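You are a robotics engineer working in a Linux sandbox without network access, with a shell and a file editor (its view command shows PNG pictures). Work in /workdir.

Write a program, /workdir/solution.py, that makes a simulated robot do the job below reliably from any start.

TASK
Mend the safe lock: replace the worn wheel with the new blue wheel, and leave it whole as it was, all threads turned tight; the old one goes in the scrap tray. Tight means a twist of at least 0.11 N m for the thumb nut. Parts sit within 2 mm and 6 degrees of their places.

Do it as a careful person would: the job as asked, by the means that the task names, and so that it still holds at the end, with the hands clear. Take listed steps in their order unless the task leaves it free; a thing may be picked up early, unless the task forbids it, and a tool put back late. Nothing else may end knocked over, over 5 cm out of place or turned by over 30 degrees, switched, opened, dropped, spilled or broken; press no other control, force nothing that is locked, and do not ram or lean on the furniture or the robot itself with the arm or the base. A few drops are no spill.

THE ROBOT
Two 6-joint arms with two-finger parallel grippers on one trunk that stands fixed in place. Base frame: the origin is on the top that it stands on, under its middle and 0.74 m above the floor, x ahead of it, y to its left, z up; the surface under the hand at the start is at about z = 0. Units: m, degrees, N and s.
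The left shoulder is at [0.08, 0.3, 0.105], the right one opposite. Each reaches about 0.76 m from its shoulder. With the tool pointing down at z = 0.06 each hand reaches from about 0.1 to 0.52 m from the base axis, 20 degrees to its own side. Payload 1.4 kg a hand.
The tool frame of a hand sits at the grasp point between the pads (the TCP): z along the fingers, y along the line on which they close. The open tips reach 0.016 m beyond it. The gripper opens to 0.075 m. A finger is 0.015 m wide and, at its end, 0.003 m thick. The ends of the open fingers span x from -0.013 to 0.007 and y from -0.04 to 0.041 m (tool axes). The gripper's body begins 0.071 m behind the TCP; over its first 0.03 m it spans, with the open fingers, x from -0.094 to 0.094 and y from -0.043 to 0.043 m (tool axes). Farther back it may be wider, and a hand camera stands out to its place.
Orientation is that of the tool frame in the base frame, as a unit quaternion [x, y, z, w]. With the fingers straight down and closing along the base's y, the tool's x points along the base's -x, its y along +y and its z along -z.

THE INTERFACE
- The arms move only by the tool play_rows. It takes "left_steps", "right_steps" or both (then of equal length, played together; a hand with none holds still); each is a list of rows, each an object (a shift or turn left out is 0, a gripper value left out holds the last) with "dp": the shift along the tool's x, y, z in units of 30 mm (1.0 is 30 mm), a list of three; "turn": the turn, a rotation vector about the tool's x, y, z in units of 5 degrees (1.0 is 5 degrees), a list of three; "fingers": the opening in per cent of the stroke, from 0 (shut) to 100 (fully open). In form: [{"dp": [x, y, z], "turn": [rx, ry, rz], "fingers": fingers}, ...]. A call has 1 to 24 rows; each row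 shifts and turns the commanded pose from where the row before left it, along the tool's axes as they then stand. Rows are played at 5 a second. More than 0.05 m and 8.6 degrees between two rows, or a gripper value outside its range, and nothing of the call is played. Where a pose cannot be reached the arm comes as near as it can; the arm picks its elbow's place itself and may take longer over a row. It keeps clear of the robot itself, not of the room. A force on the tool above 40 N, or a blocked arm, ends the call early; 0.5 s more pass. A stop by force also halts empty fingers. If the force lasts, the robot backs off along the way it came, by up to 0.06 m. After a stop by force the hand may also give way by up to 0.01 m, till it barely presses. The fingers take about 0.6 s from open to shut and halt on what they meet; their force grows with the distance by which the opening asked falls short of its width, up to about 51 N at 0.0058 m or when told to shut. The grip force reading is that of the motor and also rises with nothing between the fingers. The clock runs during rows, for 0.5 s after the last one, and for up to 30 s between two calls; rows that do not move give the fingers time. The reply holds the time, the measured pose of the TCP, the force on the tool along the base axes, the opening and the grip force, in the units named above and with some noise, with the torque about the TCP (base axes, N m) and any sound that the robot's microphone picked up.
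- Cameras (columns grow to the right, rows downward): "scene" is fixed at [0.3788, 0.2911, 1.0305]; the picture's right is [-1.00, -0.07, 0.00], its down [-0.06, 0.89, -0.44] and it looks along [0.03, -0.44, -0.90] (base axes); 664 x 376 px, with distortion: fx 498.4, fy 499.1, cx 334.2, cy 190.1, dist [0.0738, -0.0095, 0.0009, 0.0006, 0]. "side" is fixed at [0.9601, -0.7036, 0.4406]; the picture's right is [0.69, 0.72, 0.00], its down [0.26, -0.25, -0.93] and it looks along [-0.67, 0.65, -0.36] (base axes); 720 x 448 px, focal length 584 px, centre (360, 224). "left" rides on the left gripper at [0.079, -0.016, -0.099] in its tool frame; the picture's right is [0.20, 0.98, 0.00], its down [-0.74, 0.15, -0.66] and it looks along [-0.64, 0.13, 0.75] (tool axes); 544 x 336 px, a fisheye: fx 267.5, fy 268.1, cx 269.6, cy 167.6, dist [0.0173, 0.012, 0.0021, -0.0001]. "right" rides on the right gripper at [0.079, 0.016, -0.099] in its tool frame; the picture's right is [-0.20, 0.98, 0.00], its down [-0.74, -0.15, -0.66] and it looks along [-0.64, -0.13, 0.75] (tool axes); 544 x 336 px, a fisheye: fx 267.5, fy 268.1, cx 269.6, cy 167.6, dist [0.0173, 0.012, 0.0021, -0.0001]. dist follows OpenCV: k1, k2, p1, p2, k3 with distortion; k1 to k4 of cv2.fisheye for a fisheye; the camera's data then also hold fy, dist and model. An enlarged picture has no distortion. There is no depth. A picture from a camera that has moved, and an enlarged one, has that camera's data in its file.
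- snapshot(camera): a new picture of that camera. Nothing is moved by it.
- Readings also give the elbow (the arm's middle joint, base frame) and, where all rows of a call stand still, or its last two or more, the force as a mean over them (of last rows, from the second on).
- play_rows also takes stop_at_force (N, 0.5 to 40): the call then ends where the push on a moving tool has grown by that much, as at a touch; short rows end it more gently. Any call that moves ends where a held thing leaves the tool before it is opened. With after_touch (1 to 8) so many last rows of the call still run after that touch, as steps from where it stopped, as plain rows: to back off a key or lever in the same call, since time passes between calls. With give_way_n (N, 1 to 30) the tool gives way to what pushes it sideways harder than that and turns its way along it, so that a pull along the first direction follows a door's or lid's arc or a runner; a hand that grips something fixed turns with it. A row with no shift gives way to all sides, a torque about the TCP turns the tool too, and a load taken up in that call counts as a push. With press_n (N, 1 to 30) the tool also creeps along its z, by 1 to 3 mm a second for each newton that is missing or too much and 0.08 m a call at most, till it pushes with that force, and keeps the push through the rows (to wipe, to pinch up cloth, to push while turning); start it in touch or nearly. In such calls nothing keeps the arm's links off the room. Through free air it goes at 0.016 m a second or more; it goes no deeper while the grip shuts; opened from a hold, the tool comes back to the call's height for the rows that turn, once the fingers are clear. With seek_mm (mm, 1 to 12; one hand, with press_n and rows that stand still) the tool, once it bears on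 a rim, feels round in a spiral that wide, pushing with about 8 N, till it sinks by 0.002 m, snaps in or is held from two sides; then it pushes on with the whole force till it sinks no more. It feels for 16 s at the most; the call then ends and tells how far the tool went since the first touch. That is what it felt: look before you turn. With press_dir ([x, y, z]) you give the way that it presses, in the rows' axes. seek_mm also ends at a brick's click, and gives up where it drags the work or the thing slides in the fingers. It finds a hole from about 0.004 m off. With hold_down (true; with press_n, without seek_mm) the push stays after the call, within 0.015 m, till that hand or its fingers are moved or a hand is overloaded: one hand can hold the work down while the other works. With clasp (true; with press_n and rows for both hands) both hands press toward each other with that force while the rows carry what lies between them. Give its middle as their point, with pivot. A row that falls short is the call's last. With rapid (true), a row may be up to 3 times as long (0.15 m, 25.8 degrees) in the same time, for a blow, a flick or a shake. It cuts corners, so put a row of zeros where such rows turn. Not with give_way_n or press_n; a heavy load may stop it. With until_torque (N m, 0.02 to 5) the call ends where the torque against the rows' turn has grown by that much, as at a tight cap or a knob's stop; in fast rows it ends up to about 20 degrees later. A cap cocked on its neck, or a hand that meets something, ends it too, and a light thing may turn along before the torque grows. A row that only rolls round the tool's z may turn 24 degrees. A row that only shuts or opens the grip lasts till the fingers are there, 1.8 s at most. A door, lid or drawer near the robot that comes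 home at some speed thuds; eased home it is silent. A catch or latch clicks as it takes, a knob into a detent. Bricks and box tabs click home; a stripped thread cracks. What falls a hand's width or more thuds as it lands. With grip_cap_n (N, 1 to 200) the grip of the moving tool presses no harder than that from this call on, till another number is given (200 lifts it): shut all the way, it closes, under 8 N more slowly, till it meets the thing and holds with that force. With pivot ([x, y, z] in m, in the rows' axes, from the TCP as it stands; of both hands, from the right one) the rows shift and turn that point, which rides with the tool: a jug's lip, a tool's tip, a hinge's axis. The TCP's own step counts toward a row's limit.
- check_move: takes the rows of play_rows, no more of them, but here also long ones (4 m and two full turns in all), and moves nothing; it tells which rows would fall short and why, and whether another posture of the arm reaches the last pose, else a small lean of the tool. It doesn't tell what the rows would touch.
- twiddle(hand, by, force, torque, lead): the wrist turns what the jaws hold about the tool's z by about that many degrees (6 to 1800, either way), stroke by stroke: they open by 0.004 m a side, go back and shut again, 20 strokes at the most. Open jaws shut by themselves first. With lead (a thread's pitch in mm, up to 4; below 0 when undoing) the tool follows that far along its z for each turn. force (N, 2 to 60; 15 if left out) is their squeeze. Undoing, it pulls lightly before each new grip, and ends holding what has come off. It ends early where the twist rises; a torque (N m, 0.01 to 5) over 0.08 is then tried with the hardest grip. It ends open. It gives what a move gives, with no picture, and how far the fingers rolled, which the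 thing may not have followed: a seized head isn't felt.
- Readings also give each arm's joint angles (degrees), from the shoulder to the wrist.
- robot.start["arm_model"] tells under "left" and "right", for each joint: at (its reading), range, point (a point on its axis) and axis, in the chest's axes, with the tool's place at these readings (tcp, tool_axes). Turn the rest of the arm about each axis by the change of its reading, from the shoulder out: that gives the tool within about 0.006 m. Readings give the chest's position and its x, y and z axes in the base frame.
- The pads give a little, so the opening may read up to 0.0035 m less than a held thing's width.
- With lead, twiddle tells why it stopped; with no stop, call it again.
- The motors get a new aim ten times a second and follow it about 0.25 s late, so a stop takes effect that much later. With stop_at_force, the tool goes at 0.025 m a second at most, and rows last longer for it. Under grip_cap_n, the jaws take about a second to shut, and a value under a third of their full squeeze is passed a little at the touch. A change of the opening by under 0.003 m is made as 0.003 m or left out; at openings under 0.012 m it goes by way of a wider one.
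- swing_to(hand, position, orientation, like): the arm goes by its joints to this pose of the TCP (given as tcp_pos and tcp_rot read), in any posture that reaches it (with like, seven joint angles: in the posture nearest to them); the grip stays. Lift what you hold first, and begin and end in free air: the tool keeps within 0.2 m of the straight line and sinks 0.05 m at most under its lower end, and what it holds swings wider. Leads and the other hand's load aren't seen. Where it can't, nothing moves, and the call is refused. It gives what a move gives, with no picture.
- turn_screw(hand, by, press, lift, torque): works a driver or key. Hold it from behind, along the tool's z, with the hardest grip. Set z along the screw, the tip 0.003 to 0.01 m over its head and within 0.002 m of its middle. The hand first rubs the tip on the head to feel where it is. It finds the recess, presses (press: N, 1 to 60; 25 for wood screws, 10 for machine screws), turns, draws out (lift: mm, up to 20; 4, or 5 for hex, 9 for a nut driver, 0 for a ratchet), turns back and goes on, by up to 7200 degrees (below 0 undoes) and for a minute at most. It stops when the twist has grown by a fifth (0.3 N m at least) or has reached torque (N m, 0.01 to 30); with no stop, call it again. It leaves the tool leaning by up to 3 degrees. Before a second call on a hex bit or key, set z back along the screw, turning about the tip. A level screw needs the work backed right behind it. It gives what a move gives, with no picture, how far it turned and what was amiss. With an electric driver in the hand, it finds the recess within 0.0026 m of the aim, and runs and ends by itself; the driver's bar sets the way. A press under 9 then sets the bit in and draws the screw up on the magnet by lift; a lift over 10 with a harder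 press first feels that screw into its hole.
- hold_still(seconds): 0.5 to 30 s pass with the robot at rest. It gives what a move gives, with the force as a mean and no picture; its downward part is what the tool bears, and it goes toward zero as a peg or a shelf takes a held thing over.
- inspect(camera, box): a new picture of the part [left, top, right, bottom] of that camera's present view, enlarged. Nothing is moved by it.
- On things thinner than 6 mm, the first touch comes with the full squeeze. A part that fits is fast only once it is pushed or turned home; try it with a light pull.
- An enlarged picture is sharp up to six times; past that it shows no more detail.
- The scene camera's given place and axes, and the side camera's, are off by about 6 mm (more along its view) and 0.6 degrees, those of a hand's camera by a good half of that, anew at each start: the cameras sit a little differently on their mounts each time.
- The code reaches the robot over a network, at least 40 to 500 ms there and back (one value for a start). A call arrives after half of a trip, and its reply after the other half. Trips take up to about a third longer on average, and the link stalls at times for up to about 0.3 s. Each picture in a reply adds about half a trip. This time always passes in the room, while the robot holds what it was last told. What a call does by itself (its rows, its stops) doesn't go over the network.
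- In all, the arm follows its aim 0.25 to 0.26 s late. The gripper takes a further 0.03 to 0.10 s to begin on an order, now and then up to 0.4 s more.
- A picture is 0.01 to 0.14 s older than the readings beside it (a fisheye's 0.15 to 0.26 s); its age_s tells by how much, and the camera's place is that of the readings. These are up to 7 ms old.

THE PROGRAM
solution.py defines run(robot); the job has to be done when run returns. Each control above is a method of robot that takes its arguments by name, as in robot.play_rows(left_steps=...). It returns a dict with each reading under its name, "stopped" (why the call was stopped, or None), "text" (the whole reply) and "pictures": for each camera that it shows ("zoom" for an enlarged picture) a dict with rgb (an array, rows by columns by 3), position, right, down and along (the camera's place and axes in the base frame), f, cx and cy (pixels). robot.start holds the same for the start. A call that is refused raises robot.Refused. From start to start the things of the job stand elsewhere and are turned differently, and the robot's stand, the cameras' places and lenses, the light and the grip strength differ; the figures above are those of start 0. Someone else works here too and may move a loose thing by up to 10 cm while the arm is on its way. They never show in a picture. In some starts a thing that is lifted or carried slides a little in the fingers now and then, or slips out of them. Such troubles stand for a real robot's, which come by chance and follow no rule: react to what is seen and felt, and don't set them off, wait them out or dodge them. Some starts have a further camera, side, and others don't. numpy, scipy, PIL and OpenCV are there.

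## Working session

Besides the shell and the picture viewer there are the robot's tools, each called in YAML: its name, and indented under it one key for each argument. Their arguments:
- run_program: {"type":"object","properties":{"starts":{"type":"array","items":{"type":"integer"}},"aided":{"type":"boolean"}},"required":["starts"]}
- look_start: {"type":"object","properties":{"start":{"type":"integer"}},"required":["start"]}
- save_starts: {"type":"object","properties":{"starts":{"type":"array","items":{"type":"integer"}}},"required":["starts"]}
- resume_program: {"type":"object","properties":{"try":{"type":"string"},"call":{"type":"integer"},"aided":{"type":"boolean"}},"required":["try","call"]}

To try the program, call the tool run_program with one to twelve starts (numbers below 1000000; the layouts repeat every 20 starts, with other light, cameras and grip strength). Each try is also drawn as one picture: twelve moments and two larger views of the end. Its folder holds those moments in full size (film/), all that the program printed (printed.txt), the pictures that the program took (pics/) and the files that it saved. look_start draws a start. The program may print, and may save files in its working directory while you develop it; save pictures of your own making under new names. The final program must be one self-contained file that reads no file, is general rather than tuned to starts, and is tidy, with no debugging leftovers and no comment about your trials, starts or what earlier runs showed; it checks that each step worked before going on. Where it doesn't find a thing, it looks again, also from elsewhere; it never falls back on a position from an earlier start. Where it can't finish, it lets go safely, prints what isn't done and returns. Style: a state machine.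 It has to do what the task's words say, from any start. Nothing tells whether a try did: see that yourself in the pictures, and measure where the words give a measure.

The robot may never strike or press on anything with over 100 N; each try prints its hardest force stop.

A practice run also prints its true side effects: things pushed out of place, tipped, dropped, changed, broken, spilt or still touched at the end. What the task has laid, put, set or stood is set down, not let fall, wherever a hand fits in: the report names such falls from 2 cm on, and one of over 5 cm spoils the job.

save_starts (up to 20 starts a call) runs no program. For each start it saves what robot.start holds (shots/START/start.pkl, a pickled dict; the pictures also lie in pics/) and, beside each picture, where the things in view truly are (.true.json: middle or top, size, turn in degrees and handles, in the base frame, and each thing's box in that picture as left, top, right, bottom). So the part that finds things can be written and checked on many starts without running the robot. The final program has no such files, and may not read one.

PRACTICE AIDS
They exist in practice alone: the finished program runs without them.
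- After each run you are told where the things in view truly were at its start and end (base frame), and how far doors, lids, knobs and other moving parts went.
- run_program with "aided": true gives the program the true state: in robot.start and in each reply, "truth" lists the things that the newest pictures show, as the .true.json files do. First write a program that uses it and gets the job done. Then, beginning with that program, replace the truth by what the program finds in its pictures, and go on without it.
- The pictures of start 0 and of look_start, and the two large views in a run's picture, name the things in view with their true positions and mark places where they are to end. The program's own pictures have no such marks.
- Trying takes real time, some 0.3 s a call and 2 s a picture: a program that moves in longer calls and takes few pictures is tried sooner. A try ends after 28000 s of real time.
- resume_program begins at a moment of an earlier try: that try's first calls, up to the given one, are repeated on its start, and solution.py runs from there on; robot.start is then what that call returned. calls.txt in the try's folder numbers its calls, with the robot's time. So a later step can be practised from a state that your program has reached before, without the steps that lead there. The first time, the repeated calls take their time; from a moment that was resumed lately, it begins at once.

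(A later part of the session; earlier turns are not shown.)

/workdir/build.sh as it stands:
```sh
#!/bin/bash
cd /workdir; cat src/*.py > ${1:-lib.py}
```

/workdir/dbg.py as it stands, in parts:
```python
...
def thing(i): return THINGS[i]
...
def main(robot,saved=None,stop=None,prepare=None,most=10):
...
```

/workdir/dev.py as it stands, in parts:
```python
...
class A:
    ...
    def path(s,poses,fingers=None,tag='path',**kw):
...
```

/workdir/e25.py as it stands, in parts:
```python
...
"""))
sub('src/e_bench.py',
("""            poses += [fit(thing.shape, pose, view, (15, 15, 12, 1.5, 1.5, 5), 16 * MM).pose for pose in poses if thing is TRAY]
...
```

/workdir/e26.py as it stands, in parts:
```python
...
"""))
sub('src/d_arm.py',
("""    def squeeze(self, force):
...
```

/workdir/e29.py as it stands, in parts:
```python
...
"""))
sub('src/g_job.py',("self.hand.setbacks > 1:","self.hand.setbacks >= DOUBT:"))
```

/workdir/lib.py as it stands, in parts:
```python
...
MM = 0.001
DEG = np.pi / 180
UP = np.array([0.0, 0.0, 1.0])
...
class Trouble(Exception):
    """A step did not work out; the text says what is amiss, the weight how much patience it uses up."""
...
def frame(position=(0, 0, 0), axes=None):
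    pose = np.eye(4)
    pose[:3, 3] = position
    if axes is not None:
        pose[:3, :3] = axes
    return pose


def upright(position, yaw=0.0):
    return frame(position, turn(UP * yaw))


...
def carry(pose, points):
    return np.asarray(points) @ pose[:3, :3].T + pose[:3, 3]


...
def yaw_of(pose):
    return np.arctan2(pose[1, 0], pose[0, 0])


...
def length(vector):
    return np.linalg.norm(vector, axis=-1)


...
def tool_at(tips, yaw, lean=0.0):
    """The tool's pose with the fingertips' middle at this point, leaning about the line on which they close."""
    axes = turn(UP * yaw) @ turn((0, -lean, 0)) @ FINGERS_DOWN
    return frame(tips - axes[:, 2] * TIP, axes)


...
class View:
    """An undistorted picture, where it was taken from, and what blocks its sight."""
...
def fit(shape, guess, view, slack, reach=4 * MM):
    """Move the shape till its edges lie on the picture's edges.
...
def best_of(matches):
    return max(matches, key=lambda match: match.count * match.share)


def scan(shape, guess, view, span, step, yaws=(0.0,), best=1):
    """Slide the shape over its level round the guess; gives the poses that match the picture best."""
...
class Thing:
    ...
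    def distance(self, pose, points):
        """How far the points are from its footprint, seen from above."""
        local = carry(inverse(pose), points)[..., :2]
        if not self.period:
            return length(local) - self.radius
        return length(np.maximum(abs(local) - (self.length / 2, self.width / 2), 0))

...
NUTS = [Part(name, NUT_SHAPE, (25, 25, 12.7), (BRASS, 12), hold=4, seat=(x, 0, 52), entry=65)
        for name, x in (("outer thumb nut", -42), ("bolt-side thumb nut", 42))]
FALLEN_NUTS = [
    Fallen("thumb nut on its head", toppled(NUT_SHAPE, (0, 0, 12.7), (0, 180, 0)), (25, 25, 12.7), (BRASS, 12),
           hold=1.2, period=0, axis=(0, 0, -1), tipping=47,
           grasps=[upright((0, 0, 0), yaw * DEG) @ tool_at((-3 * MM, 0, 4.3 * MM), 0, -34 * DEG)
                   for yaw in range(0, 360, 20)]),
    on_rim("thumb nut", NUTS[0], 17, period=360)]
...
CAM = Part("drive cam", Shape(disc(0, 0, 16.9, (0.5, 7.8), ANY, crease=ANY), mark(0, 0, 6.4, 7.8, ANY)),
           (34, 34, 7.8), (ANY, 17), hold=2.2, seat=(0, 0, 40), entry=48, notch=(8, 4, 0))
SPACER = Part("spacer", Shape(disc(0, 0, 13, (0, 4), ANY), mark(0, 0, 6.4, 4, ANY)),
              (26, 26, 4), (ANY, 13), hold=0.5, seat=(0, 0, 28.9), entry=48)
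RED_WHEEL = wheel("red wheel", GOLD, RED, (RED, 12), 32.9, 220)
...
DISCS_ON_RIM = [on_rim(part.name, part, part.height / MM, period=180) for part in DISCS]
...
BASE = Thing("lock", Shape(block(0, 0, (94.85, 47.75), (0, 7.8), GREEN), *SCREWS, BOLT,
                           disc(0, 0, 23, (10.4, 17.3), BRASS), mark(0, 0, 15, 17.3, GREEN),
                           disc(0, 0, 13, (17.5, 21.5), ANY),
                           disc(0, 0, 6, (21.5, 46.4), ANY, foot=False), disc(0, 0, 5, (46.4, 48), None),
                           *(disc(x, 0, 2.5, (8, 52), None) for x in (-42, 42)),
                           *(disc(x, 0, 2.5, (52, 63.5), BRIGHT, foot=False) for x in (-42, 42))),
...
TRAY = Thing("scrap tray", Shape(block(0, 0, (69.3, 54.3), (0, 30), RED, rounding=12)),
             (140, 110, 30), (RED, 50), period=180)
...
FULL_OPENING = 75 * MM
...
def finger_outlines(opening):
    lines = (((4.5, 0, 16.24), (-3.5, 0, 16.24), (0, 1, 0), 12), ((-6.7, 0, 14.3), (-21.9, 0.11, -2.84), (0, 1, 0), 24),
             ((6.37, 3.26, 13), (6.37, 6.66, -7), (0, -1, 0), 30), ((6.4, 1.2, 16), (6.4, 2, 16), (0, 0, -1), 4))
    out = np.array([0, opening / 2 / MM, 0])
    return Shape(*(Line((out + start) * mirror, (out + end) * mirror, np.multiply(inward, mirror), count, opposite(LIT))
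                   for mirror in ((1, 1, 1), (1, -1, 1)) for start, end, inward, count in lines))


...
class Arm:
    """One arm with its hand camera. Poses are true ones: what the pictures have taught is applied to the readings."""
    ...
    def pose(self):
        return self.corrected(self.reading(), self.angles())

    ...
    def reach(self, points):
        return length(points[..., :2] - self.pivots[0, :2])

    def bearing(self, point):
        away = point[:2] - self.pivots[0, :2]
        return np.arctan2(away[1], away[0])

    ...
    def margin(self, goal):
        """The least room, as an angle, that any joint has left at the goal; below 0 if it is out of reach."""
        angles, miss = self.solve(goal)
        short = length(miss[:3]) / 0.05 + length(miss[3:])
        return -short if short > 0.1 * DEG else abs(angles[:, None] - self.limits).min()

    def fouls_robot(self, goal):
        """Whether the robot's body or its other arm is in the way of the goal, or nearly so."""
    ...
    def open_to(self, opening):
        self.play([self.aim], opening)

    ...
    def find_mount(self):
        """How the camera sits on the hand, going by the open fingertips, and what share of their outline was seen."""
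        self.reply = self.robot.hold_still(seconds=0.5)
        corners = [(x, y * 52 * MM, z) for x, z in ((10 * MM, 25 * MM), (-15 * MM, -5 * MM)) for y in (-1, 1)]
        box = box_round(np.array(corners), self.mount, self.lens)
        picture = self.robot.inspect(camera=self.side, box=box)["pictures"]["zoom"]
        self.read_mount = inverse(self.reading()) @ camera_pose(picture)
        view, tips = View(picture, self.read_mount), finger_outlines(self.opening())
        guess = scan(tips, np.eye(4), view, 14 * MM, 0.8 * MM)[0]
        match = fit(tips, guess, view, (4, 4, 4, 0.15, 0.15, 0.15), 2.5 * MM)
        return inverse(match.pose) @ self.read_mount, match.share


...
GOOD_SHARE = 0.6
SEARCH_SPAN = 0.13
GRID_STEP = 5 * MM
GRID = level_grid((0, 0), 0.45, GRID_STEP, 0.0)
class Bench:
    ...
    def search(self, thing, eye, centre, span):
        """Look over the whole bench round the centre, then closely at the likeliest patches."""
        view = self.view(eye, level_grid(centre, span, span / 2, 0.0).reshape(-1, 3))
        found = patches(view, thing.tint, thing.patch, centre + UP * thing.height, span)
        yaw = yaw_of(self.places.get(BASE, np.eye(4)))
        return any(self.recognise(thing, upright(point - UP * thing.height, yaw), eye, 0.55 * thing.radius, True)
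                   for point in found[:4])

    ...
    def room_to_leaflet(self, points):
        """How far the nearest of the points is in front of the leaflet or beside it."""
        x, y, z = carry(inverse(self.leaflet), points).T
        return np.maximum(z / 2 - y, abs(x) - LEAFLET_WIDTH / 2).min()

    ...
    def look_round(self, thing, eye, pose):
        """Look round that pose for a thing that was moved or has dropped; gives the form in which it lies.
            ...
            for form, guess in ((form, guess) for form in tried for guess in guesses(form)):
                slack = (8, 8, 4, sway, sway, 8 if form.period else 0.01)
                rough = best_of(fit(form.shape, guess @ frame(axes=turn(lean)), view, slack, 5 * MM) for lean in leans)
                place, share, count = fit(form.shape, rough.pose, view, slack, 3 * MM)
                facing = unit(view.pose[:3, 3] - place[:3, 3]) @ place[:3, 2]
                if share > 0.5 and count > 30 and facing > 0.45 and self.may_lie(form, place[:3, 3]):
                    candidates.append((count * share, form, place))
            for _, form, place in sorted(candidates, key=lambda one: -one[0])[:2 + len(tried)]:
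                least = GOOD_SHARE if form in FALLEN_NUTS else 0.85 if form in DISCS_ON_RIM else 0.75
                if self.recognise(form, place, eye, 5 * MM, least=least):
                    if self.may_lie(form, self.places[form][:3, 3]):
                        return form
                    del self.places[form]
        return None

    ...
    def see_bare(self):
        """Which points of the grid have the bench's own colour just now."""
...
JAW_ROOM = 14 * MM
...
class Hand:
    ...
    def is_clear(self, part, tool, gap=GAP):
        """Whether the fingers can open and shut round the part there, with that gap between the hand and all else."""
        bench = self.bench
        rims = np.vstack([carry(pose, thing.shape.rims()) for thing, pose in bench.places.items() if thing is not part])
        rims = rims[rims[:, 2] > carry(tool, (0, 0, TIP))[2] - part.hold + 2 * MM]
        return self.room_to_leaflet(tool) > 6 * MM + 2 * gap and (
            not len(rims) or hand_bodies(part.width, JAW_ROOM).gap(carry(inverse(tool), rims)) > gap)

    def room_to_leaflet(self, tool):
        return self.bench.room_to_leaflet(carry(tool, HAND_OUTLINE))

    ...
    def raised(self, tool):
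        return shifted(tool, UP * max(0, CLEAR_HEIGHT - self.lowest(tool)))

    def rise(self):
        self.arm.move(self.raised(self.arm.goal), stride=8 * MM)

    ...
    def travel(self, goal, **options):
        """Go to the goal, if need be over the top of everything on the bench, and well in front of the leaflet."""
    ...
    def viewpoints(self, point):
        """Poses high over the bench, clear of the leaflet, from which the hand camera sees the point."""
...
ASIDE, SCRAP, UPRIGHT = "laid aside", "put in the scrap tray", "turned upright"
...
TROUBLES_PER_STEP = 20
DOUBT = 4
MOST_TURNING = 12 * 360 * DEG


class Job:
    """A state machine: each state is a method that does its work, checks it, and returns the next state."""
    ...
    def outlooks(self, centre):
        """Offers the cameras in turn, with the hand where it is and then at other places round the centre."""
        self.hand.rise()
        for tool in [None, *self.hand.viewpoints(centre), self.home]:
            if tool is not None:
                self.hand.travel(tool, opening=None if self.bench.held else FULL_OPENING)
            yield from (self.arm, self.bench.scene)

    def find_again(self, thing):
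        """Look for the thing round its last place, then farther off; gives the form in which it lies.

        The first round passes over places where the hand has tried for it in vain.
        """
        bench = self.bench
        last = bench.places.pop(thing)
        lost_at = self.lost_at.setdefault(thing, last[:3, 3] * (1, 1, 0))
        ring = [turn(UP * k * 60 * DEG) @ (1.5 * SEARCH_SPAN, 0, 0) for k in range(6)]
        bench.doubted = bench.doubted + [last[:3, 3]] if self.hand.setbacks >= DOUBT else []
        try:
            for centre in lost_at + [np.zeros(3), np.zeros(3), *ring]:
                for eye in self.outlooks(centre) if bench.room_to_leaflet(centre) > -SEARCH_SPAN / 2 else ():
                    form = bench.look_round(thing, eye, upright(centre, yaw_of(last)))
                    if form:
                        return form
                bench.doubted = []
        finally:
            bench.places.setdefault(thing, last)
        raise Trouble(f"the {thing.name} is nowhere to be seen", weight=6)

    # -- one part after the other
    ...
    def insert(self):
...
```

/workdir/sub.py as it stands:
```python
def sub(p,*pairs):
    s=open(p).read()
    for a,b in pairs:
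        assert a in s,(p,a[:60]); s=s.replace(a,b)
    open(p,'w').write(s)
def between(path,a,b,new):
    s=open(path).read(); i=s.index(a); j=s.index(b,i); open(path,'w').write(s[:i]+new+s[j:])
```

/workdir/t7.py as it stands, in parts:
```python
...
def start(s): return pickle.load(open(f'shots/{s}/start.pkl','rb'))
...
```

```bash
cd /workdir && cat > e30.py <<'EOF'
from sub import sub
sub('src/d_arm.py',
("""        corners = [(x, y * 52 * MM, z) for x, z in ((10 * MM, 25 * MM), (-15 * MM, -5 * MM)) for y in (-1, 1)]
""","""        corners = [(x, y * 58 * MM, z) for x, z in ((10 * MM, 25 * MM), (-15 * MM, -5 * MM)) for y in (-1, 1)]
"""),
("""        guess = scan(tips, np.eye(4), view, 14 * MM, 0.8 * MM)[0]
        match = fit(tips, guess, view, (4, 4, 4, 0.15, 0.15, 0.15), 2.5 * MM)
""","""        guesses = (scan(tips, frame(UP * level * MM), view, 16 * MM, 0.8 * MM)[0] for level in range(-20, 21, 4))
        match = best_of(fit(tips, guess, view, (4, 4, 4, 0.15, 0.15, 0.15), 2.5 * MM) for guess in guesses)
"""))
sub('src/e_bench.py',
("""                least = GOOD_SHARE if form in FALLEN_NUTS else 0.85 if form in DISCS_ON_RIM else 0.75
""","""                least = GOOD_SHARE if near and form in FALLEN_NUTS else 0.85 if form in DISCS_ON_RIM else 0.75
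"""))
sub('src/g_job.py',
("""DOUBT = 4
""","""DOUBT = 4
CLOSE_BY = 0.3
"""),
('''        The first round passes over places where the hand has tried for it in vain.
        """
''','''        Places where the hand has tried for it in vain are left till last.
        """
'''),
("""            for centre in lost_at + [np.zeros(3), np.zeros(3), *ring]:
                for eye in self.outlooks(centre) if bench.room_to_leaflet(centre) > -SEARCH_SPAN / 2 else ():
                    form = bench.look_round(thing, eye, upright(centre, yaw_of(last)))
                    if form:
                        return form
                bench.doubted = []
        finally:
            bench.places.setdefault(thing, last)
        raise Trouble(f"the {thing.name} is nowhere to be seen", weight=6)
""","""            for count, centre in enumerate(lost_at + [np.zeros(3), *ring, np.zeros(3)]):
                bench.doubted = bench.doubted if count <= len(ring) else []
                for eye in self.outlooks(centre) if bench.room_to_leaflet(centre) > -SEARCH_SPAN / 2 else ():
                    form = bench.look_round(thing, eye, upright(centre, yaw_of(last)))
                    if form and (form := self.confirm(thing, form, eye)):
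                        return form
        finally:
            bench.places.setdefault(thing, last)
        raise Trouble(f"the {thing.name} is nowhere to be seen", weight=6)

    def confirm(self, thing, form, eye):
        \"\"\"A part that was made out from afar counts only once the hand camera has seen it from close by.\"\"\"
        arm, bench, hint = self.arm, self.bench, self.bench.places[form]
        if thing is TRAY or (eye is arm and length((arm.pose() @ arm.mount - hint)[:3, 3]) < CLOSE_BY):
            return form
        del bench.places[form]
        for tool in itertools.islice(self.hand.viewpoints(hint[:3, 3]), 2):
            self.hand.travel(tool, opening=FULL_OPENING)
            if form := bench.look_round(thing, arm, upright(hint[:3, 3] * (1, 1, 0), yaw_of(hint))):
                return form
        return None
"""))
EOF
cp -r src old/src_e29 && python3 e30.py && ./build.sh && awk 'length>120' src/*.py
cat > t92.py <<'EOF'
# mount fit on the first fingertip picture of many runs, old and new way
import pickle,json,sys,glob,time,numpy as np
from PIL import Image
from lib import *
np.set_printoptions(precision=1,suppress=True,linewidth=150)
def load(f):
    p=json.load(open(f+'.json')); p['rgb']=np.array(Image.open(f+'.png').convert('RGB')); return p
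S=pickle.load(open('shots/502/start.pkl','rb'))
class R: start=S
M={s:Arm(R,s).mount for s in('left','right')}
for d in sorted(glob.glob('runs/074_start*')+glob.glob('runs/064_start*')+glob.glob('runs/067_start*')):
    for f in sorted(glob.glob(d+'/pics/0[0-3]?_zoom.json')):
        j=json.load(open(f))
        if j['position'][2]<.5: break
    pic=load(f[:-5]); side='left' if j['position'][1]>0 else 'right'
    view=View(pic,M[side]); tips=finger_outlines(75*MM); t=time.time()
    old=fit(tips,scan(tips,np.eye(4),view,14*MM,0.8*MM)[0],view,(4,4,4,.15,.15,.15),2.5*MM)
    ms=[fit(tips,scan(tips,frame(UP*l*MM),view,16*MM,0.8*MM)[0],view,(4,4,4,.15,.15,.15),2.5*MM) for l in range(-20,21,4)]
    new=best_of(ms)
    print(d[5:],side,old.pose[:3,3]/MM,round(old.share,2),new.pose[:3,3]/MM,round(new.share,2),new.count,np.array([m.share*10 for m in ms]).round().astype(int),round(time.time()-t,1))
EOF
python3 t92.py
```

```text
064_start300 right [-2.  -1.2 -1. ] 1.0 [-2.  -1.2 -1.1] 1.0 139 [ 6  6  6 10 10 10 10 10  5  4  4] 0.9
064_start301 left [ 1.7 -2.6  0.2] 1.0 [ 1.7 -2.6  0.2] 1.0 140 [ 5  5  5 10 10 10 10 10  5  5  4] 0.8
064_start302 left [-2.3  2.8  4.4] 1.0 [-2.3  2.8  4.4] 1.0 140 [ 5  6  6  6 10 10 10 10 10  5  5] 0.8
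064_start303 left [-4.5  3.8  1.4] 1.0 [-4.5  3.8  1.4] 1.0 137 [ 5  6  6  6 10 10 10 10  5  5  4] 0.8
064_start304 left [3.3 2.9 1.1] 0.77 [3.3 2.9 1.1] 0.76 101 [4 4 5 5 8 8 8 5 5 5 5] 0.8
064_start306 right [-6.   2.1 -0. ] 1.0 [-6.   2.1 -0. ] 1.0 140 [ 5  5  5 10 10 10 10 10  5  5  5] 0.8
064_start309 left [ 5.3 -3.1 -2.9] 1.0 [ 5.3 -3.1 -3. ] 1.0 140 [ 6  5  5 10 10 10 10  5  5  4  4] 0.8
064_start312 left [ 3.2  0.9 -2.7] 1.0 [ 3.2  0.9 -2.7] 1.0 133 [ 6  6  6 10 10 10 10  5  5  4  4] 0.8
064_start315 left [-4.4  0.8  1.3] 0.87 [-4.4  0.8  1.3] 0.87 122 [5 4 5 5 9 9 9 9 4 4 4] 0.8
064_start316 left [ 1.3  4.5 -2.1] 0.92 [ 1.3  4.5 -2.1] 0.92 117 [3 5 7 9 9 9 9 9 5 4 4] 0.8
067_start400 right [-1.6 -0.7  0.3] 1.0 [-1.6 -0.7  0.3] 1.0 140 [ 5  4  5 10 10 10 10 10  5  4  4] 0.9
067_start401 left [-2.1  0.2  0.2] 1.0 [-2.1  0.2  0.2] 1.0 140 [ 5  6  5 10 10 10 10 10  5  4  4] 0.8
067_start402 left [ 2.6  3.3 -0.9] 1.0 [ 2.6  3.3 -0.9] 1.0 129 [ 6  6  6 10 10 10 10  5  5  4  4] 0.8
067_start403 left [3.1 3.4 2.9] 1.0 [3.1 3.4 2.9] 1.0 132 [ 6  6  6  6 10 10 10 10 10  5  4] 0.8
067_start404 left [-2.7  5.8 -1.2] 0.88 [-2.7  5.8 -1.2] 0.88 114 [4 3 4 4 9 9 4 4 3 4 4] 0.8
067_start405 left [-1.4 -0.9  1. ] 0.98 [-1.4 -0.9  1. ] 0.98 137 [ 6  5  5  5 10 10 10  4  4  3  4] 0.8
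067_start406 right [-5.5  0.6  0.2] 1.0 [-5.5  0.6  0.2] 1.0 140 [ 5  5  3 10 10 10 10 10  5  4  4] 0.8
067_start407 left [-0.2  0.4 -0.6] 1.0 [-0.2  0.4 -0.6] 1.0 140 [ 5  5  5 10 10 10 10 10  5  4  4] 0.8
067_start408 left [ 0.   0.8 -1.4] 1.0 [ 0.   0.8 -1.4] 1.0 139 [ 6  6  6 10 10 10 10 10  4  4  4] 0.9
067_start409 left [-3.6  2.  -1.6] 1.0 [-3.6  2.  -1.6] 1.0 140 [ 5  6 10 10 10 10 10 10  5  4  4] 0.8
067_start415 left [-2.9  1.8  2.4] 0.88 [-2.9  1.8  2.4] 0.88 123 [5 4 4 5 9 9 9 9 5 4 4] 0.8
067_start416 left [-4.5  0.8  3.1] 0.92 [-4.5  0.8  3.1] 0.92 129 [5 4 5 5 9 9 9 9 5 4 4] 0.8
074_start500 right [-5.1  3.2 -5.5] 1.0 [-5.1  3.2 -5.5] 1.0 140 [ 5 10 10 10 10 10 10  4  4  4  1] 0.8
074_start501 left [-1.2  7.7  3.1] 1.0 [-1.2  7.7  3.1] 1.0 121 [ 8  6  6  6 10 10 10 10 10  5  5] 0.8
074_start502 left [-3.5  0.5 -2.2] 0.46 [  2.    2.  -11.7] 1.0 121 [ 6 10 10 10 10  5  4  4  4  4  4] 0.9
074_start503 left [-0.9 -0.5 -3.2] 1.0 [-0.9 -0.5 -3.2] 1.0 140 [ 6  6  5 10 10 10 10  5  4  4  4] 0.9
074_start506 right [-4.4  0.8  1.5] 1.0 [-4.4  0.8  1.5] 1.0 140 [ 6  4  4 10 10 10 10 10  5  5  4] 0.8
074_start508 left [-5.6  2.9 -4.3] 1.0 [-5.6  2.9 -4.3] 1.0 138 [ 6  6 10 10 10 10 10  5  4  4  1] 0.8
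074_start511 left [ 0.5  0.2 -3.2] 1.0 [ 0.5  0.2 -3.2] 1.0 138 [ 6  6  4 10 10 10 10  5  4  4  4] 0.8
074_start515 left [-3.9  6.1  5.3] 0.91 [-3.9  6.1  5.3] 0.91 120 [4 4 3 5 5 9 9 9 9 4 4] 0.8
074_start516 left [-1.8  0.2  2.9] 0.93 [-1.8  0.2  2.9] 0.93 130 [5 4 5 5 9 9 9 9 9 4 4] 0.8
074_start518 left [-4.7  3.1  1.3] 1.0 [-4.7  3.1  1.3] 1.0 139 [ 6  6  6 10 10 10 10 10 10  5  4] 0.8
```

```bash
cd /workdir && cat > exp73.py <<'EOF'
"""leaves a held part far from where the job thinks it fell"""
import dbg,lib,numpy as np,os,zlib,io,contextlib,re
from lib import *
def go(robot):
    name=os.path.basename(os.getcwd()); start=int(re.search(r'start(\d+)',name)[1])
    rng=np.random.default_rng(zlib.crc32(name.encode())); J=[]; done=[0]
    natural=start in (502,506)
    targets=[] if natural else [[NUTS[0],NUTS[1]],[NUTS[0],CAM],[NUTS[1],SPACER],[NUTS[0],RED_WHEEL]][start//20%4]
    last=NUTS[1] if natural else targets[-1]; lay0=Job.lay_aside
    def lay_aside(job):
        h,b,a=job.hand,job.bench,job.arm
        if job.part in targets:
            part=job.part; targets.remove(part); here=a.goal; b.see_bare()
            P=carry(b.places[BASE],GRID); room=cv2.distanceTransform(b.once_bare.astype(np.uint8),cv2.DIST_L2,5)*GRID_STEP
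            d=length((P-here[:3,3])[...,:2]); ok=(room>.035)&(d>.16)&(d<.3)&(a.reach(P)>.2)&(a.reach(P)<.44)&(length(P)>.16)&(GRID[...,1]<0.02)&(P[...,0]>.1)
            for th,p in b.places.items(): ok&=th.distance(p,P)>.045
            C=P[ok]; rng.shuffle(C)
            for c in C:
                tool=tool_at(c+UP*(part.hold+.012),a.bearing(c))
                if a.margin(tool)>2*DEG and a.margin(h.raised(tool))>0 and h.room_to_leaflet(tool)>.03 and h.is_clear(part,tool) and not a.fouls_robot(tool):
                    h.travel(tool); a.open_to(part.width+JAW_ROOM); print('DROP',part.name,c/MM,'from',here[:3,3]/MM); held,b.held=b.held,None
                    h.rise(); h.travel(here); b.held=held; done[0]+=1; raise Trouble('injected drop')
        return lay0(job)
    Job.lay_aside=lay_aside
    with contextlib.redirect_stdout(io.StringIO()):
        job=dbg.main(robot,most=20,stop=lambda job,name:(last,ASIDE) not in job.steps)
    print('left',len(job.steps),'drops',done[0])
EOF
cat > solution.py <<'EOF'
import sys; sys.path.insert(0,'/workdir')
import exp73
def run(robot): exp73.go(robot)
EOF
```

```text
(no output)
```

run_program:
  starts: [502,506,520,541,566,595,526,556,563,580,607,636]
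  aided: true

```text
start 502: the program ran to its end; ended at 458 s after 298 calls; force stops 0; side effects: none; picture: runs/076_start502/film.png
truly, at the start (base frame, m): blue wheel middle [0.25, 0.301, 0.016], turned -95.0 degrees; lock hood middle [0.3, 0.08, 0.03], turned -90.0 degrees; thumb nut middle [0.3, 0.122, 0.058], turned -90.0 degrees; thumb nut middle [0.3, 0.038, 0.058], turned -90.0 degrees; scrap top [0.27, -0.22, 0.004], turned -90.0 degrees; scrap tray middle [0.27, -0.22, 0.015], turned -90.0 degrees; leaflet middle [0.515, 0.112, 0.133], turned -70.0 degrees; relocker box middle [0.66, -0.42, 0.035], turned -90.0 degrees; dial ring box middle [0.66, 0.56, 0.055], turned -89.0 degrees
truly, at the end (base frame, m): blue wheel middle [0.25, 0.301, 0.016], turned -95.0 degrees; lock hood middle [0.3, 0.08, 0.03], turned -90.0 degrees; thumb nut middle [0.216, 0.144, 0.007], turned -13.0 degrees; thumb nut middle [0.192, 0.088, 0.007], turned -43.0 degrees; scrap top [0.27, -0.22, 0.004], turned -90.0 degrees; scrap tray middle [0.27, -0.22, 0.015], turned -90.0 degrees; leaflet middle [0.515, 0.112, 0.133], turned -70.0 degrees; relocker box middle [0.66, -0.42, 0.035], turned -90.0 degrees
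left 14 drops 0

start 506: the program ran to its end; ended at 526 s after 294 calls; force stops 0; side effects: none; picture: runs/076_start506/film.png
truly, at the start (base frame, m): blue wheel middle [0.1, -0.05, 0.016], turned 0.0 degrees; lock hood middle [0.32, 0.0, 0.03], turned 0.0 degrees; thumb nut middle [0.278, 0.0, 0.058], turned 0.0 degrees; thumb nut middle [0.362, 0.0, 0.058], turned 0.0 degrees; scrap top [0.62, -0.03, 0.004], turned 0.0 degrees; leaflet middle [0.434, 0.201, 0.133], turned 14.0 degrees; scrap tray middle [0.62, -0.03, 0.015], turned 0.0 degrees
truly, at the end (base frame, m): blue wheel middle [0.1, -0.05, 0.016], turned 0.0 degrees; lock hood middle [0.32, 0.0, 0.03], turned 0.0 degrees; thumb nut middle [0.258, -0.085, 0.007], turned 82.0 degrees; thumb nut middle [0.313, -0.11, 0.007], turned -107.0 degrees; scrap top [0.62, -0.03, 0.004], turned 0.0 degrees; leaflet middle [0.434, 0.201, 0.133], turned 14.0 degrees; scrap tray middle [0.62, -0.03, 0.015], turned 0.0 degrees
left 14 drops 0

start 520: the program ran to its end; ended at 1760 s after 965 calls; force stops 0; side effects: none; picture: runs/076_start520/film.png
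truly, at the start (base frame, m): blue wheel middle [0.15, -0.1, 0.016], turned 0.0 degrees; lock hood middle [0.37, -0.05, 0.03], turned 0.0 degrees; thumb nut middle [0.328, -0.05, 0.058], turned 0.0 degrees; thumb nut middle [0.412, -0.05, 0.058], turned 0.0 degrees; scrap top [0.67, -0.08, 0.004], turned 0.0 degrees; leaflet middle [0.374, 0.134, 0.133], turned -8.0 degrees; scrap tray middle [0.67, -0.08, 0.015], turned 0.0 degrees
truly, at the end (base frame, m): green wheel middle [0.37, -0.05, 0.014], turned 0.0 degrees; blue wheel middle [0.15, -0.1, 0.016], turned 0.0 degrees; wheel spacer middle [0.266, -0.131, 0.002], turned 2.0 degrees; red wheel middle [0.322, -0.19, 0.004], turned 0.0 degrees; drive cam middle [0.237, -0.051, 0.004], turned 0.0 degrees; lock hood middle [0.467, -0.194, 0.022], turned 0.0 degrees; thumb nut middle [0.309, -0.133, 0.007], turned 77.0 degrees; thumb nut middle [0.371, -0.163, 0.007], turned -30.0 degrees; worn wheel middle [0.37, -0.05, 0.025], turned 0.0 degrees; scrap top [0.67, -0.08, 0.004], turned 0.0 degrees; leaflet middle [0.374, 0.134, 0.133], turned -8.0 degrees; scrap tray middle [0.67, -0.08, 0.015], turned 0.0 degrees
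left 10 drops 2

start 541: the program ran to its end; ended at 1118 s after 647 calls; force stops 0; side effects: none; picture: runs/076_start541/film.png
truly, at the start (base frame, m): blue wheel middle [0.25, 0.3, 0.016], turned -90.0 degrees; lock hood middle [0.3, 0.08, 0.03], turned -90.0 degrees; thumb nut middle [0.3, 0.122, 0.058], turned -90.0 degrees; thumb nut middle [0.3, 0.038, 0.058], turned -90.0 degrees; scrap top [0.27, -0.22, 0.004], turned -90.0 degrees; scrap tray middle [0.27, -0.22, 0.015], turned -90.0 degrees; leaflet middle [0.554, -0.043, 0.133], turned -80.0 degrees; relocker box middle [0.66, -0.42, 0.035], turned -90.0 degrees; dial ring box middle [0.66, 0.56, 0.055], turned -89.0 degrees
truly, at the end (base frame, m): green wheel middle [0.3, 0.08, 0.014], turned -90.0 degrees; blue wheel middle [0.25, 0.3, 0.016], turned -90.0 degrees; wheel spacer middle [0.3, 0.08, 0.031], turned -90.0 degrees; red wheel middle [0.299, 0.22, 0.004], turned -90.0 degrees; drive cam middle [0.176, 0.112, 0.004], turned 0.0 degrees; lock hood middle [0.172, -0.004, 0.022], turned -90.0 degrees; thumb nut middle [0.217, 0.081, 0.007], turned -114.0 degrees; thumb nut middle [0.216, 0.154, 0.007], turned -10.0 degrees; worn wheel middle [0.3, 0.08, 0.025], turned -90.0 degrees; scrap top [0.27, -0.22, 0.004], turned -90.0 degrees; scrap tray middle [0.27, -0.22, 0.015], turned -90.0 degrees; leaflet middle [0.554, -0.043, 0.133], turned -80.0 degrees; relocker box middle [0.66, -0.42, 0.035], turned -90.0 degrees
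left 11 drops 2

start 566: the program ran to its end; ended at 1469 s after 854 calls; force stops 0; side effects: none; picture: runs/076_start566/film.png
truly, at the start (base frame, m): blue wheel middle [0.1, -0.05, 0.016], turned 0.0 degrees; lock hood middle [0.32, 0.0, 0.03], turned 0.0 degrees; thumb nut middle [0.278, 0.0, 0.058], turned 0.0 degrees; thumb nut middle [0.362, 0.0, 0.058], turned 0.0 degrees; scrap top [0.62, -0.03, 0.004], turned 0.0 degrees; leaflet middle [0.433, 0.202, 0.133], turned 14.0 degrees; scrap tray middle [0.62, -0.03, 0.015], turned 0.0 degrees
truly, at the end (base frame, m): blue wheel middle [0.1, -0.05, 0.016], turned 0.0 degrees; lock hood middle [0.32, 0.0, 0.03], turned 0.0 degrees; thumb nut middle [0.321, -0.085, 0.007], turned -33.0 degrees; thumb nut middle [0.274, -0.085, 0.007], turned 153.0 degrees; scrap top [0.62, -0.03, 0.004], turned 0.0 degrees; leaflet middle [0.433, 0.202, 0.133], turned 14.0 degrees; scrap tray middle [0.62, -0.03, 0.015], turned 0.0 degrees
left 14 drops 2

start 595: the program ran to its end; ended at 1105 s after 673 calls; force stops 0; side effects: none; picture: runs/076_start595/film.png
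truly, at the start (base frame, m): blue wheel middle [0.53, 0.389, 0.016], turned -135.0 degrees; lock hood middle [0.41, 0.198, 0.03], turned -135.0 degrees; thumb nut middle [0.44, 0.228, 0.058], turned -135.0 degrees; thumb nut middle [0.38, 0.168, 0.058], turned -135.0 degrees; scrap top [0.177, 0.007, 0.004], turned -135.0 degrees; relocker box middle [0.311, -0.41, 0.035], turned -135.0 degrees; leaflet middle [0.626, 0.041, 0.133], turned -155.0 degrees; scrap tray middle [0.177, 0.007, 0.015], turned -135.0 degrees
truly, at the end (base frame, m): blue wheel middle [0.53, 0.389, 0.016], turned -135.0 degrees; red wheel middle [0.41, 0.198, 0.037], turned -135.0 degrees; drive cam middle [0.312, 0.226, 0.004], turned -135.0 degrees; lock hood middle [0.403, 0.388, 0.022], turned -135.0 degrees; thumb nut middle [0.351, 0.26, 0.007], turned -108.0 degrees; thumb nut middle [0.386, 0.295, 0.007], turned -57.0 degrees; scrap top [0.177, 0.007, 0.004], turned -135.0 degrees; relocker box middle [0.311, -0.41, 0.035], turned -135.0 degrees; scrap tray middle [0.177, 0.007, 0.015], turned -135.0 degrees; leaflet middle [0.626, 0.041, 0.133], turned -155.0 degrees
left 12 drops 2

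start 526: the program ran to its end; ended at 1696 s after 1064 calls; force stops 0; side effects: none; picture: runs/076_start526/film.png
truly, at the start (base frame, m): blue wheel middle [0.1, -0.05, 0.016], turned 0.0 degrees; lock hood middle [0.32, 0.0, 0.03], turned 0.0 degrees; thumb nut middle [0.278, 0.0, 0.058], turned 0.0 degrees; thumb nut middle [0.362, 0.0, 0.058], turned 0.0 degrees; scrap top [0.62, -0.03, 0.004], turned 0.0 degrees; leaflet middle [0.432, 0.203, 0.133], turned 14.0 degrees; scrap tray middle [0.62, -0.03, 0.015], turned 0.0 degrees
truly, at the end (base frame, m): green wheel middle [0.32, 0.0, 0.014], turned 0.0 degrees; blue wheel middle [0.1, -0.05, 0.016], turned 0.0 degrees; wheel spacer middle [0.37, -0.085, 0.002], turned 36.0 degrees; red wheel middle [0.21, -0.091, 0.004], turned 0.0 degrees; drive cam middle [0.187, -0.002, 0.004], turned 0.0 degrees; lock hood middle [0.441, -0.18, 0.022], turned 0.0 degrees; thumb nut middle [0.265, -0.084, 0.007], turned 79.0 degrees; thumb nut middle [0.321, -0.085, 0.007], turned -41.0 degrees; worn wheel middle [0.32, 0.0, 0.025], turned 0.0 degrees; scrap top [0.62, -0.03, 0.004], turned 0.0 degrees; leaflet middle [0.432, 0.203, 0.133], turned 14.0 degrees; scrap tray middle [0.62, -0.03, 0.015], turned 0.0 degrees
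left 10 drops 2

start 556: the program ran to its end; ended at 1922 s after 1073 calls; force stops 0; side effects: none; picture: runs/076_start556/film.png
truly, at the start (base frame, m): blue wheel middle [0.53, 0.389, 0.016], turned -135.0 degrees; lock hood middle [0.41, 0.198, 0.03], turned -135.0 degrees; thumb nut middle [0.44, 0.228, 0.058], turned -135.0 degrees; thumb nut middle [0.38, 0.168, 0.058], turned -135.0 degrees; scrap top [0.177, 0.007, 0.004], turned -135.0 degrees; relocker box middle [0.311, -0.41, 0.035], turned -135.0 degrees; leaflet middle [0.593, 0.109, 0.133], turned -143.0 degrees; scrap tray middle [0.177, 0.007, 0.015], turned -135.0 degrees
truly, at the end (base frame, m): blue wheel middle [0.53, 0.389, 0.016], turned -135.0 degrees; wheel spacer middle [0.41, 0.198, 0.031], turned -135.0 degrees; red wheel middle [0.308, 0.104, 0.004], turned -135.0 degrees; drive cam middle [0.294, 0.21, 0.004], turned -135.0 degrees; lock hood middle [0.403, 0.375, 0.022], turned -135.0 degrees; thumb nut middle [0.334, 0.243, 0.007], turned -168.0 degrees; thumb nut middle [0.373, 0.285, 0.007], turned -51.0 degrees; worn wheel middle [0.41, 0.198, 0.025], turned -135.0 degrees; scrap top [0.177, 0.007, 0.004], turned -135.0 degrees; scrap tray middle [0.177, 0.007, 0.015], turned -135.0 degrees; relocker box middle [0.311, -0.41, 0.035], turned -135.0 degrees; leaflet middle [0.593, 0.109, 0.133], turned -143.0 degrees
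left 11 drops 2

start 563: the program ran to its end; ended at 983 s after 606 calls; force stops 0; side effects: none; picture: runs/076_start563/film.png
truly, at the start (base frame, m): blue wheel middle [0.25, 0.3, 0.016], turned -90.0 degrees; lock hood middle [0.3, 0.08, 0.03], turned -90.0 degrees; thumb nut middle [0.3, 0.122, 0.058], turned -90.0 degrees; thumb nut middle [0.3, 0.038, 0.058], turned -90.0 degrees; scrap top [0.27, -0.22, 0.004], turned -90.0 degrees; scrap tray middle [0.27, -0.22, 0.015], turned -90.0 degrees; leaflet middle [0.581, 0.097, 0.133], turned -89.0 degrees; relocker box middle [0.66, -0.42, 0.035], turned -90.0 degrees; dial ring box middle [0.66, 0.56, 0.055], turned -89.0 degrees
truly, at the end (base frame, m): blue wheel middle [0.25, 0.3, 0.016], turned -90.0 degrees; lock hood middle [0.3, 0.08, 0.03], turned -90.0 degrees; thumb nut middle [0.214, 0.054, 0.007], turned 157.0 degrees; thumb nut middle [0.214, 0.099, 0.007], turned -111.0 degrees; scrap top [0.27, -0.22, 0.004], turned -90.0 degrees; scrap tray middle [0.27, -0.22, 0.015], turned -90.0 degrees; relocker box middle [0.66, -0.42, 0.035], turned -90.0 degrees; leaflet middle [0.581, 0.097, 0.133], turned -89.0 degrees
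left 14 drops 2

start 580: the program ran to its end; ended at 3256 s after 1843 calls; force stops 0; side effects: none; picture: runs/076_start580/film.png
truly, at the start (base frame, m): blue wheel middle [0.15, -0.1, 0.016], turned 0.0 degrees; lock hood middle [0.37, -0.05, 0.03], turned 0.0 degrees; thumb nut middle [0.328, -0.05, 0.058], turned 0.0 degrees; thumb nut middle [0.412, -0.05, 0.058], turned 0.0 degrees; scrap top [0.67, -0.08, 0.004], turned 0.0 degrees; leaflet middle [0.374, 0.134, 0.133], turned -8.0 degrees; scrap tray middle [0.67, -0.08, 0.015], turned 0.0 degrees
truly, at the end (base frame, m): green wheel middle [0.37, -0.05, 0.014], turned 0.0 degrees; blue wheel middle [0.15, -0.1, 0.016], turned 0.0 degrees; red wheel middle [0.37, -0.05, 0.037], turned 0.0 degrees; drive cam middle [0.422, -0.14, 0.004], turned 0.0 degrees; lock hood middle [0.247, -0.186, 0.022], turned 0.0 degrees; thumb nut middle [0.372, -0.136, 0.007], turned 24.0 degrees; thumb nut middle [0.328, -0.137, 0.007], turned -50.0 degrees; worn wheel middle [0.37, -0.05, 0.025], turned 0.0 degrees; scrap top [0.67, -0.08, 0.004], turned 0.0 degrees; leaflet middle [0.374, 0.134, 0.133], turned -8.0 degrees; scrap tray middle [0.67, -0.08, 0.015], turned 0.0 degrees
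left 12 drops 2

start 607: the program ran to its end; ended at 1730 s after 1130 calls; force stops 0; side effects: none; picture: runs/076_start607/film.png
truly, at the start (base frame, m): blue wheel middle [0.25, 0.3, 0.016], turned -90.0 degrees; lock hood middle [0.3, 0.08, 0.03], turned -90.0 degrees; thumb nut middle [0.3, 0.122, 0.058], turned -90.0 degrees; thumb nut middle [0.3, 0.038, 0.058], turned -90.0 degrees; scrap top [0.27, -0.22, 0.004], turned -90.0 degrees; scrap tray middle [0.27, -0.22, 0.015], turned -90.0 degrees; leaflet middle [0.568, 0.126, 0.133], turned -74.0 degrees; relocker box middle [0.66, -0.42, 0.035], turned -90.0 degrees; dial ring box middle [0.66, 0.56, 0.055], turned -89.0 degrees
truly, at the end (base frame, m): blue wheel middle [0.25, 0.3, 0.016], turned -90.0 degrees; wheel spacer middle [0.303, 0.208, 0.002], turned -67.0 degrees; red wheel middle [0.301, -0.057, 0.004], turned -90.0 degrees; drive cam middle [0.213, -0.004, 0.004], turned -90.0 degrees; lock hood middle [0.133, 0.098, 0.022], turned -90.0 degrees; thumb nut middle [0.218, 0.142, 0.007], turned -11.0 degrees; thumb nut middle [0.214, 0.045, 0.007], turned 175.0 degrees; worn wheel middle [0.3, 0.08, 0.025], turned -90.0 degrees; scrap top [0.27, -0.22, 0.004], turned -90.0 degrees; leaflet middle [0.568, 0.126, 0.133], turned -74.0 degrees; scrap tray middle [0.27, -0.22, 0.015], turned -90.0 degrees; relocker box middle [0.66, -0.42, 0.035], turned -90.0 degrees
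left 10 drops 2

start 636: the program ran to its end; ended at 1579 s after 784 calls; force stops 0; side effects: none; picture: runs/076_start636/film.png
truly, at the start (base frame, m): blue wheel middle [0.53, 0.389, 0.016], turned -135.0 degrees; lock hood middle [0.41, 0.198, 0.03], turned -135.0 degrees; thumb nut middle [0.44, 0.228, 0.058], turned -135.0 degrees; thumb nut middle [0.38, 0.168, 0.058], turned -135.0 degrees; scrap top [0.177, 0.007, 0.004], turned -135.0 degrees; relocker box middle [0.311, -0.41, 0.035], turned -135.0 degrees; leaflet middle [0.593, 0.109, 0.133], turned -143.0 degrees; scrap tray middle [0.177, 0.007, 0.015], turned -135.0 degrees
truly, at the end (base frame, m): green wheel middle [0.41, 0.198, 0.014], turned -135.0 degrees; blue wheel middle [0.53, 0.389, 0.016], turned -135.0 degrees; wheel spacer middle [0.41, 0.198, 0.031], turned -135.0 degrees; red wheel middle [0.336, 0.315, 0.004], turned -105.0 degrees; drive cam middle [0.318, 0.256, 0.004], turned -135.0 degrees; lock hood middle [0.392, 0.485, 0.022], turned -135.0 degrees; thumb nut middle [0.391, 0.3, 0.007], turned -117.0 degrees; thumb nut middle [0.285, 0.203, 0.007], turned -48.0 degrees; worn wheel middle [0.41, 0.198, 0.025], turned -135.0 degrees; scrap top [0.177, 0.007, 0.004], turned -135.0 degrees; relocker box middle [0.311, -0.41, 0.035], turned -135.0 degrees; leaflet middle [0.593, 0.109, 0.133], turned -143.0 degrees; scrap tray middle [0.177, 0.007, 0.015], turned -135.0 degrees
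left 11 drops 2
```

```bash
cd /workdir; cat solution.py; for s in 506 520 541 566 595 526 556 563 580 607 636; do echo "== $s"; grep -E "^(DROP|TROUBLE|END|Trace)" runs/076_start$s/log.txt | cut -c1-110; done
```

```text
import sys; sys.path.insert(0,'/workdir')
import exp73
def run(robot): exp73.go(robot)
== 506
END t 523.6 calls 293
== 520
DROP bolt-side thumb nut [ 347.1 -204.2    0. ] from [410.2 -45.9  97.6]
TROUBLE: injected drop (call 288)
TROUBLE: the thumb nut on its head lay elsewhere than expected (call 527)
TROUBLE: the thumb nut on its rim lay elsewhere than expected (call 571)
TROUBLE: the bolt-side thumb nut lay elsewhere than expected (call 605)
TROUBLE: the arm ended 20 mm from its aim: stopped in row 7 (right hand): the held thing left the tool; the co
TROUBLE: the hood lay elsewhere than expected (call 659)
DROP spacer [ 327.3 -294.3    0. ] from [367.2 -44.4  97. ]
TROUBLE: injected drop (call 761)
TROUBLE: the spacer lay elsewhere than expected (call 933)
END t 1758.8 calls 964
== 541
DROP outer thumb nut [316.9 373.2   0. ] from [302.4 125.2  97.8]
TROUBLE: injected drop (call 161)
TROUBLE: the thumb nut on its head lay elsewhere than expected (call 238)
TROUBLE: the thumb nut on its rim lay elsewhere than expected (call 281)
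TROUBLE: the outer thumb nut lay elsewhere than expected (call 317)
DROP red wheel [306.9 378.2   0. ] from [302.5  83.3  98.3]
TROUBLE: injected drop (call 550)
TROUBLE: the red wheel lay elsewhere than expected (call 617)
END t 1117.4 calls 646
== 566
DROP outer thumb nut [ 276.1 -169.7    0. ] from [280.    0.2  97.8]
TROUBLE: injected drop (call 161)
TROUBLE: the outer thumb nut lay elsewhere than expected (call 350)
DROP bolt-side thumb nut [ 270.7 -249.7    0. ] from [364.   -0.2  97.8]
TROUBLE: injected drop (call 517)
TROUBLE: the thumb nut on its rim lay elsewhere than expected (call 570)
TROUBLE: the bolt-side thumb nut lay elsewhere than expected (call 822)
END t 1466.8 calls 853
== 595
DROP outer thumb nut [340.9 486.3   0. ] from [425.3 239.5  97.8]
TROUBLE: injected drop (call 160)
TROUBLE: the outer thumb nut lay elsewhere than expected (call 321)
DROP drive cam [372.7 489.6   0. ] from [395.8 210.3  99.1]
TROUBLE: injected drop (call 524)
TROUBLE: the drive cam lay elsewhere than expected (call 642)
END t 1103.7 calls 672
== 526
DROP bolt-side thumb nut [ 423.4 -213.2    0. ] from [362.1  -7.6  97.7]
TROUBLE: injected drop (call 284)
TROUBLE: the bolt-side thumb nut lay elsewhere than expected (call 627)
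DROP spacer [ 298.6 -192.1    0. ] from [321.2  -7.4  96.8]
TROUBLE: injected drop (call 762)
TROUBLE: the spacer lay elsewhere than expected (call 769)
TROUBLE: the fingers cannot get at the spacer (call 772)
TROUBLE: the spacer on its rim lay elsewhere than expected (call 880)
TROUBLE: the fingers cannot get at the spacer on its rim (call 883)
TROUBLE: the spacer lay elsewhere than expected (call 1033)
END t 1695.2 calls 1063
== 556
DROP outer thumb nut [241.1 168.4   0. ] from [454.6 219.5  97.7]
TROUBLE: injected drop (call 158)
TROUBLE: the thumb nut on its rim lay elsewhere than expected (call 245)
TROUBLE: the thumb nut on its rim lay elsewhere than expected (call 341)
TROUBLE: the thumb nut on its rim lay elsewhere than expected (call 422)
TROUBLE: the thumb nut on its rim lay elsewhere than expected (call 498)
TROUBLE: the thumb nut on its rim lay elsewhere than expected (call 551)
TROUBLE: the fingers cannot get at the thumb nut on its rim (call 554)
TROUBLE: the outer thumb nut lay elsewhere than expected (call 801)
DROP red wheel [304.6 324.    0. ] from [425.3 190.   98.1]
TROUBLE: injected drop (call 1036)
TROUBLE: the red wheel lay elsewhere than expected (call 1043)
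END t 1920.7 calls 1072
== 563
DROP outer thumb nut [167.5 -80.7   0. ] from [311.2 112.2  97.8]
TROUBLE: injected drop (call 159)
TROUBLE: the thumb nut on its rim lay elsewhere than expected (call 173)
TROUBLE: the outer thumb nut lay elsewhere than expected (call 405)
DROP bolt-side thumb nut [320.5 220.3   0. ] from [311.8  28.2  97.7]
TROUBLE: injected drop (call 561)
TROUBLE: the bolt-side thumb nut lay elsewhere than expected (call 575)
END t 981.1 calls 605
== 580
DROP outer thumb nut [ 275.3 -228.3    0. ] from [333.7 -48.4  97.8]
TROUBLE: injected drop (call 173)
TROUBLE: the thumb nut on its rim lay elsewhere than expected (call 220)
TROUBLE: the thumb nut on its rim lay elsewhere than expected (call 275)
TROUBLE: the thumb nut on its rim lay elsewhere than expected (call 315)
TROUBLE: the outer thumb nut lay elsewhere than expected (call 545)
TROUBLE: the thumb nut on its rim lay elsewhere than expected (call 809)
TROUBLE: the thumb nut on its rim lay elsewhere than expected (call 1229)
TROUBLE: the outer thumb nut lay elsewhere than expected (call 1442)
DROP drive cam [ 310.1 -288.4    0. ] from [376.  -48.5  98.2]
TROUBLE: injected drop (call 1654)
TROUBLE: the drive cam lay elsewhere than expected (call 1813)
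END t 3255.2 calls 1842
== 607
DROP bolt-side thumb nut [ 122.2 -120.7    0. ] from [291.3  33.4  97.8]
TROUBLE: injected drop (call 294)
TROUBLE: the bolt-side thumb nut lay elsewhere than expected (call 499)
TROUBLE: the bolt-side thumb nut lay elsewhere than expected (call 515)
DROP spacer [ 207.1 -105.2    0. ] from [291.7  74.7  96.9]
TROUBLE: injected drop (call 651)
TROUBLE: the spacer on its rim lay elsewhere than expected (call 848)
TROUBLE: the fingers cannot get at the spacer on its rim (call 851)
TROUBLE: the spacer lay elsewhere than expected (call 1095)
END t 1729.6 calls 1129
== 636
DROP outer thumb nut [237.1 115.4   0. ] from [447.5 218.4  97.7]
TROUBLE: injected drop (call 160)
TROUBLE: the thumb nut on its rim lay elsewhere than expected (call 199)
TROUBLE: the fingers cannot get at the thumb nut on its rim (call 202)
TROUBLE: the outer thumb nut lay elsewhere than expected (call 421)
DROP red wheel [400.8 369.2   0. ] from [417.9 189.6  96.2]
TROUBLE: injected drop (call 661)
TROUBLE: the red wheel lay elsewhere than expected (call 754)
END t 1578.0 calls 783
```

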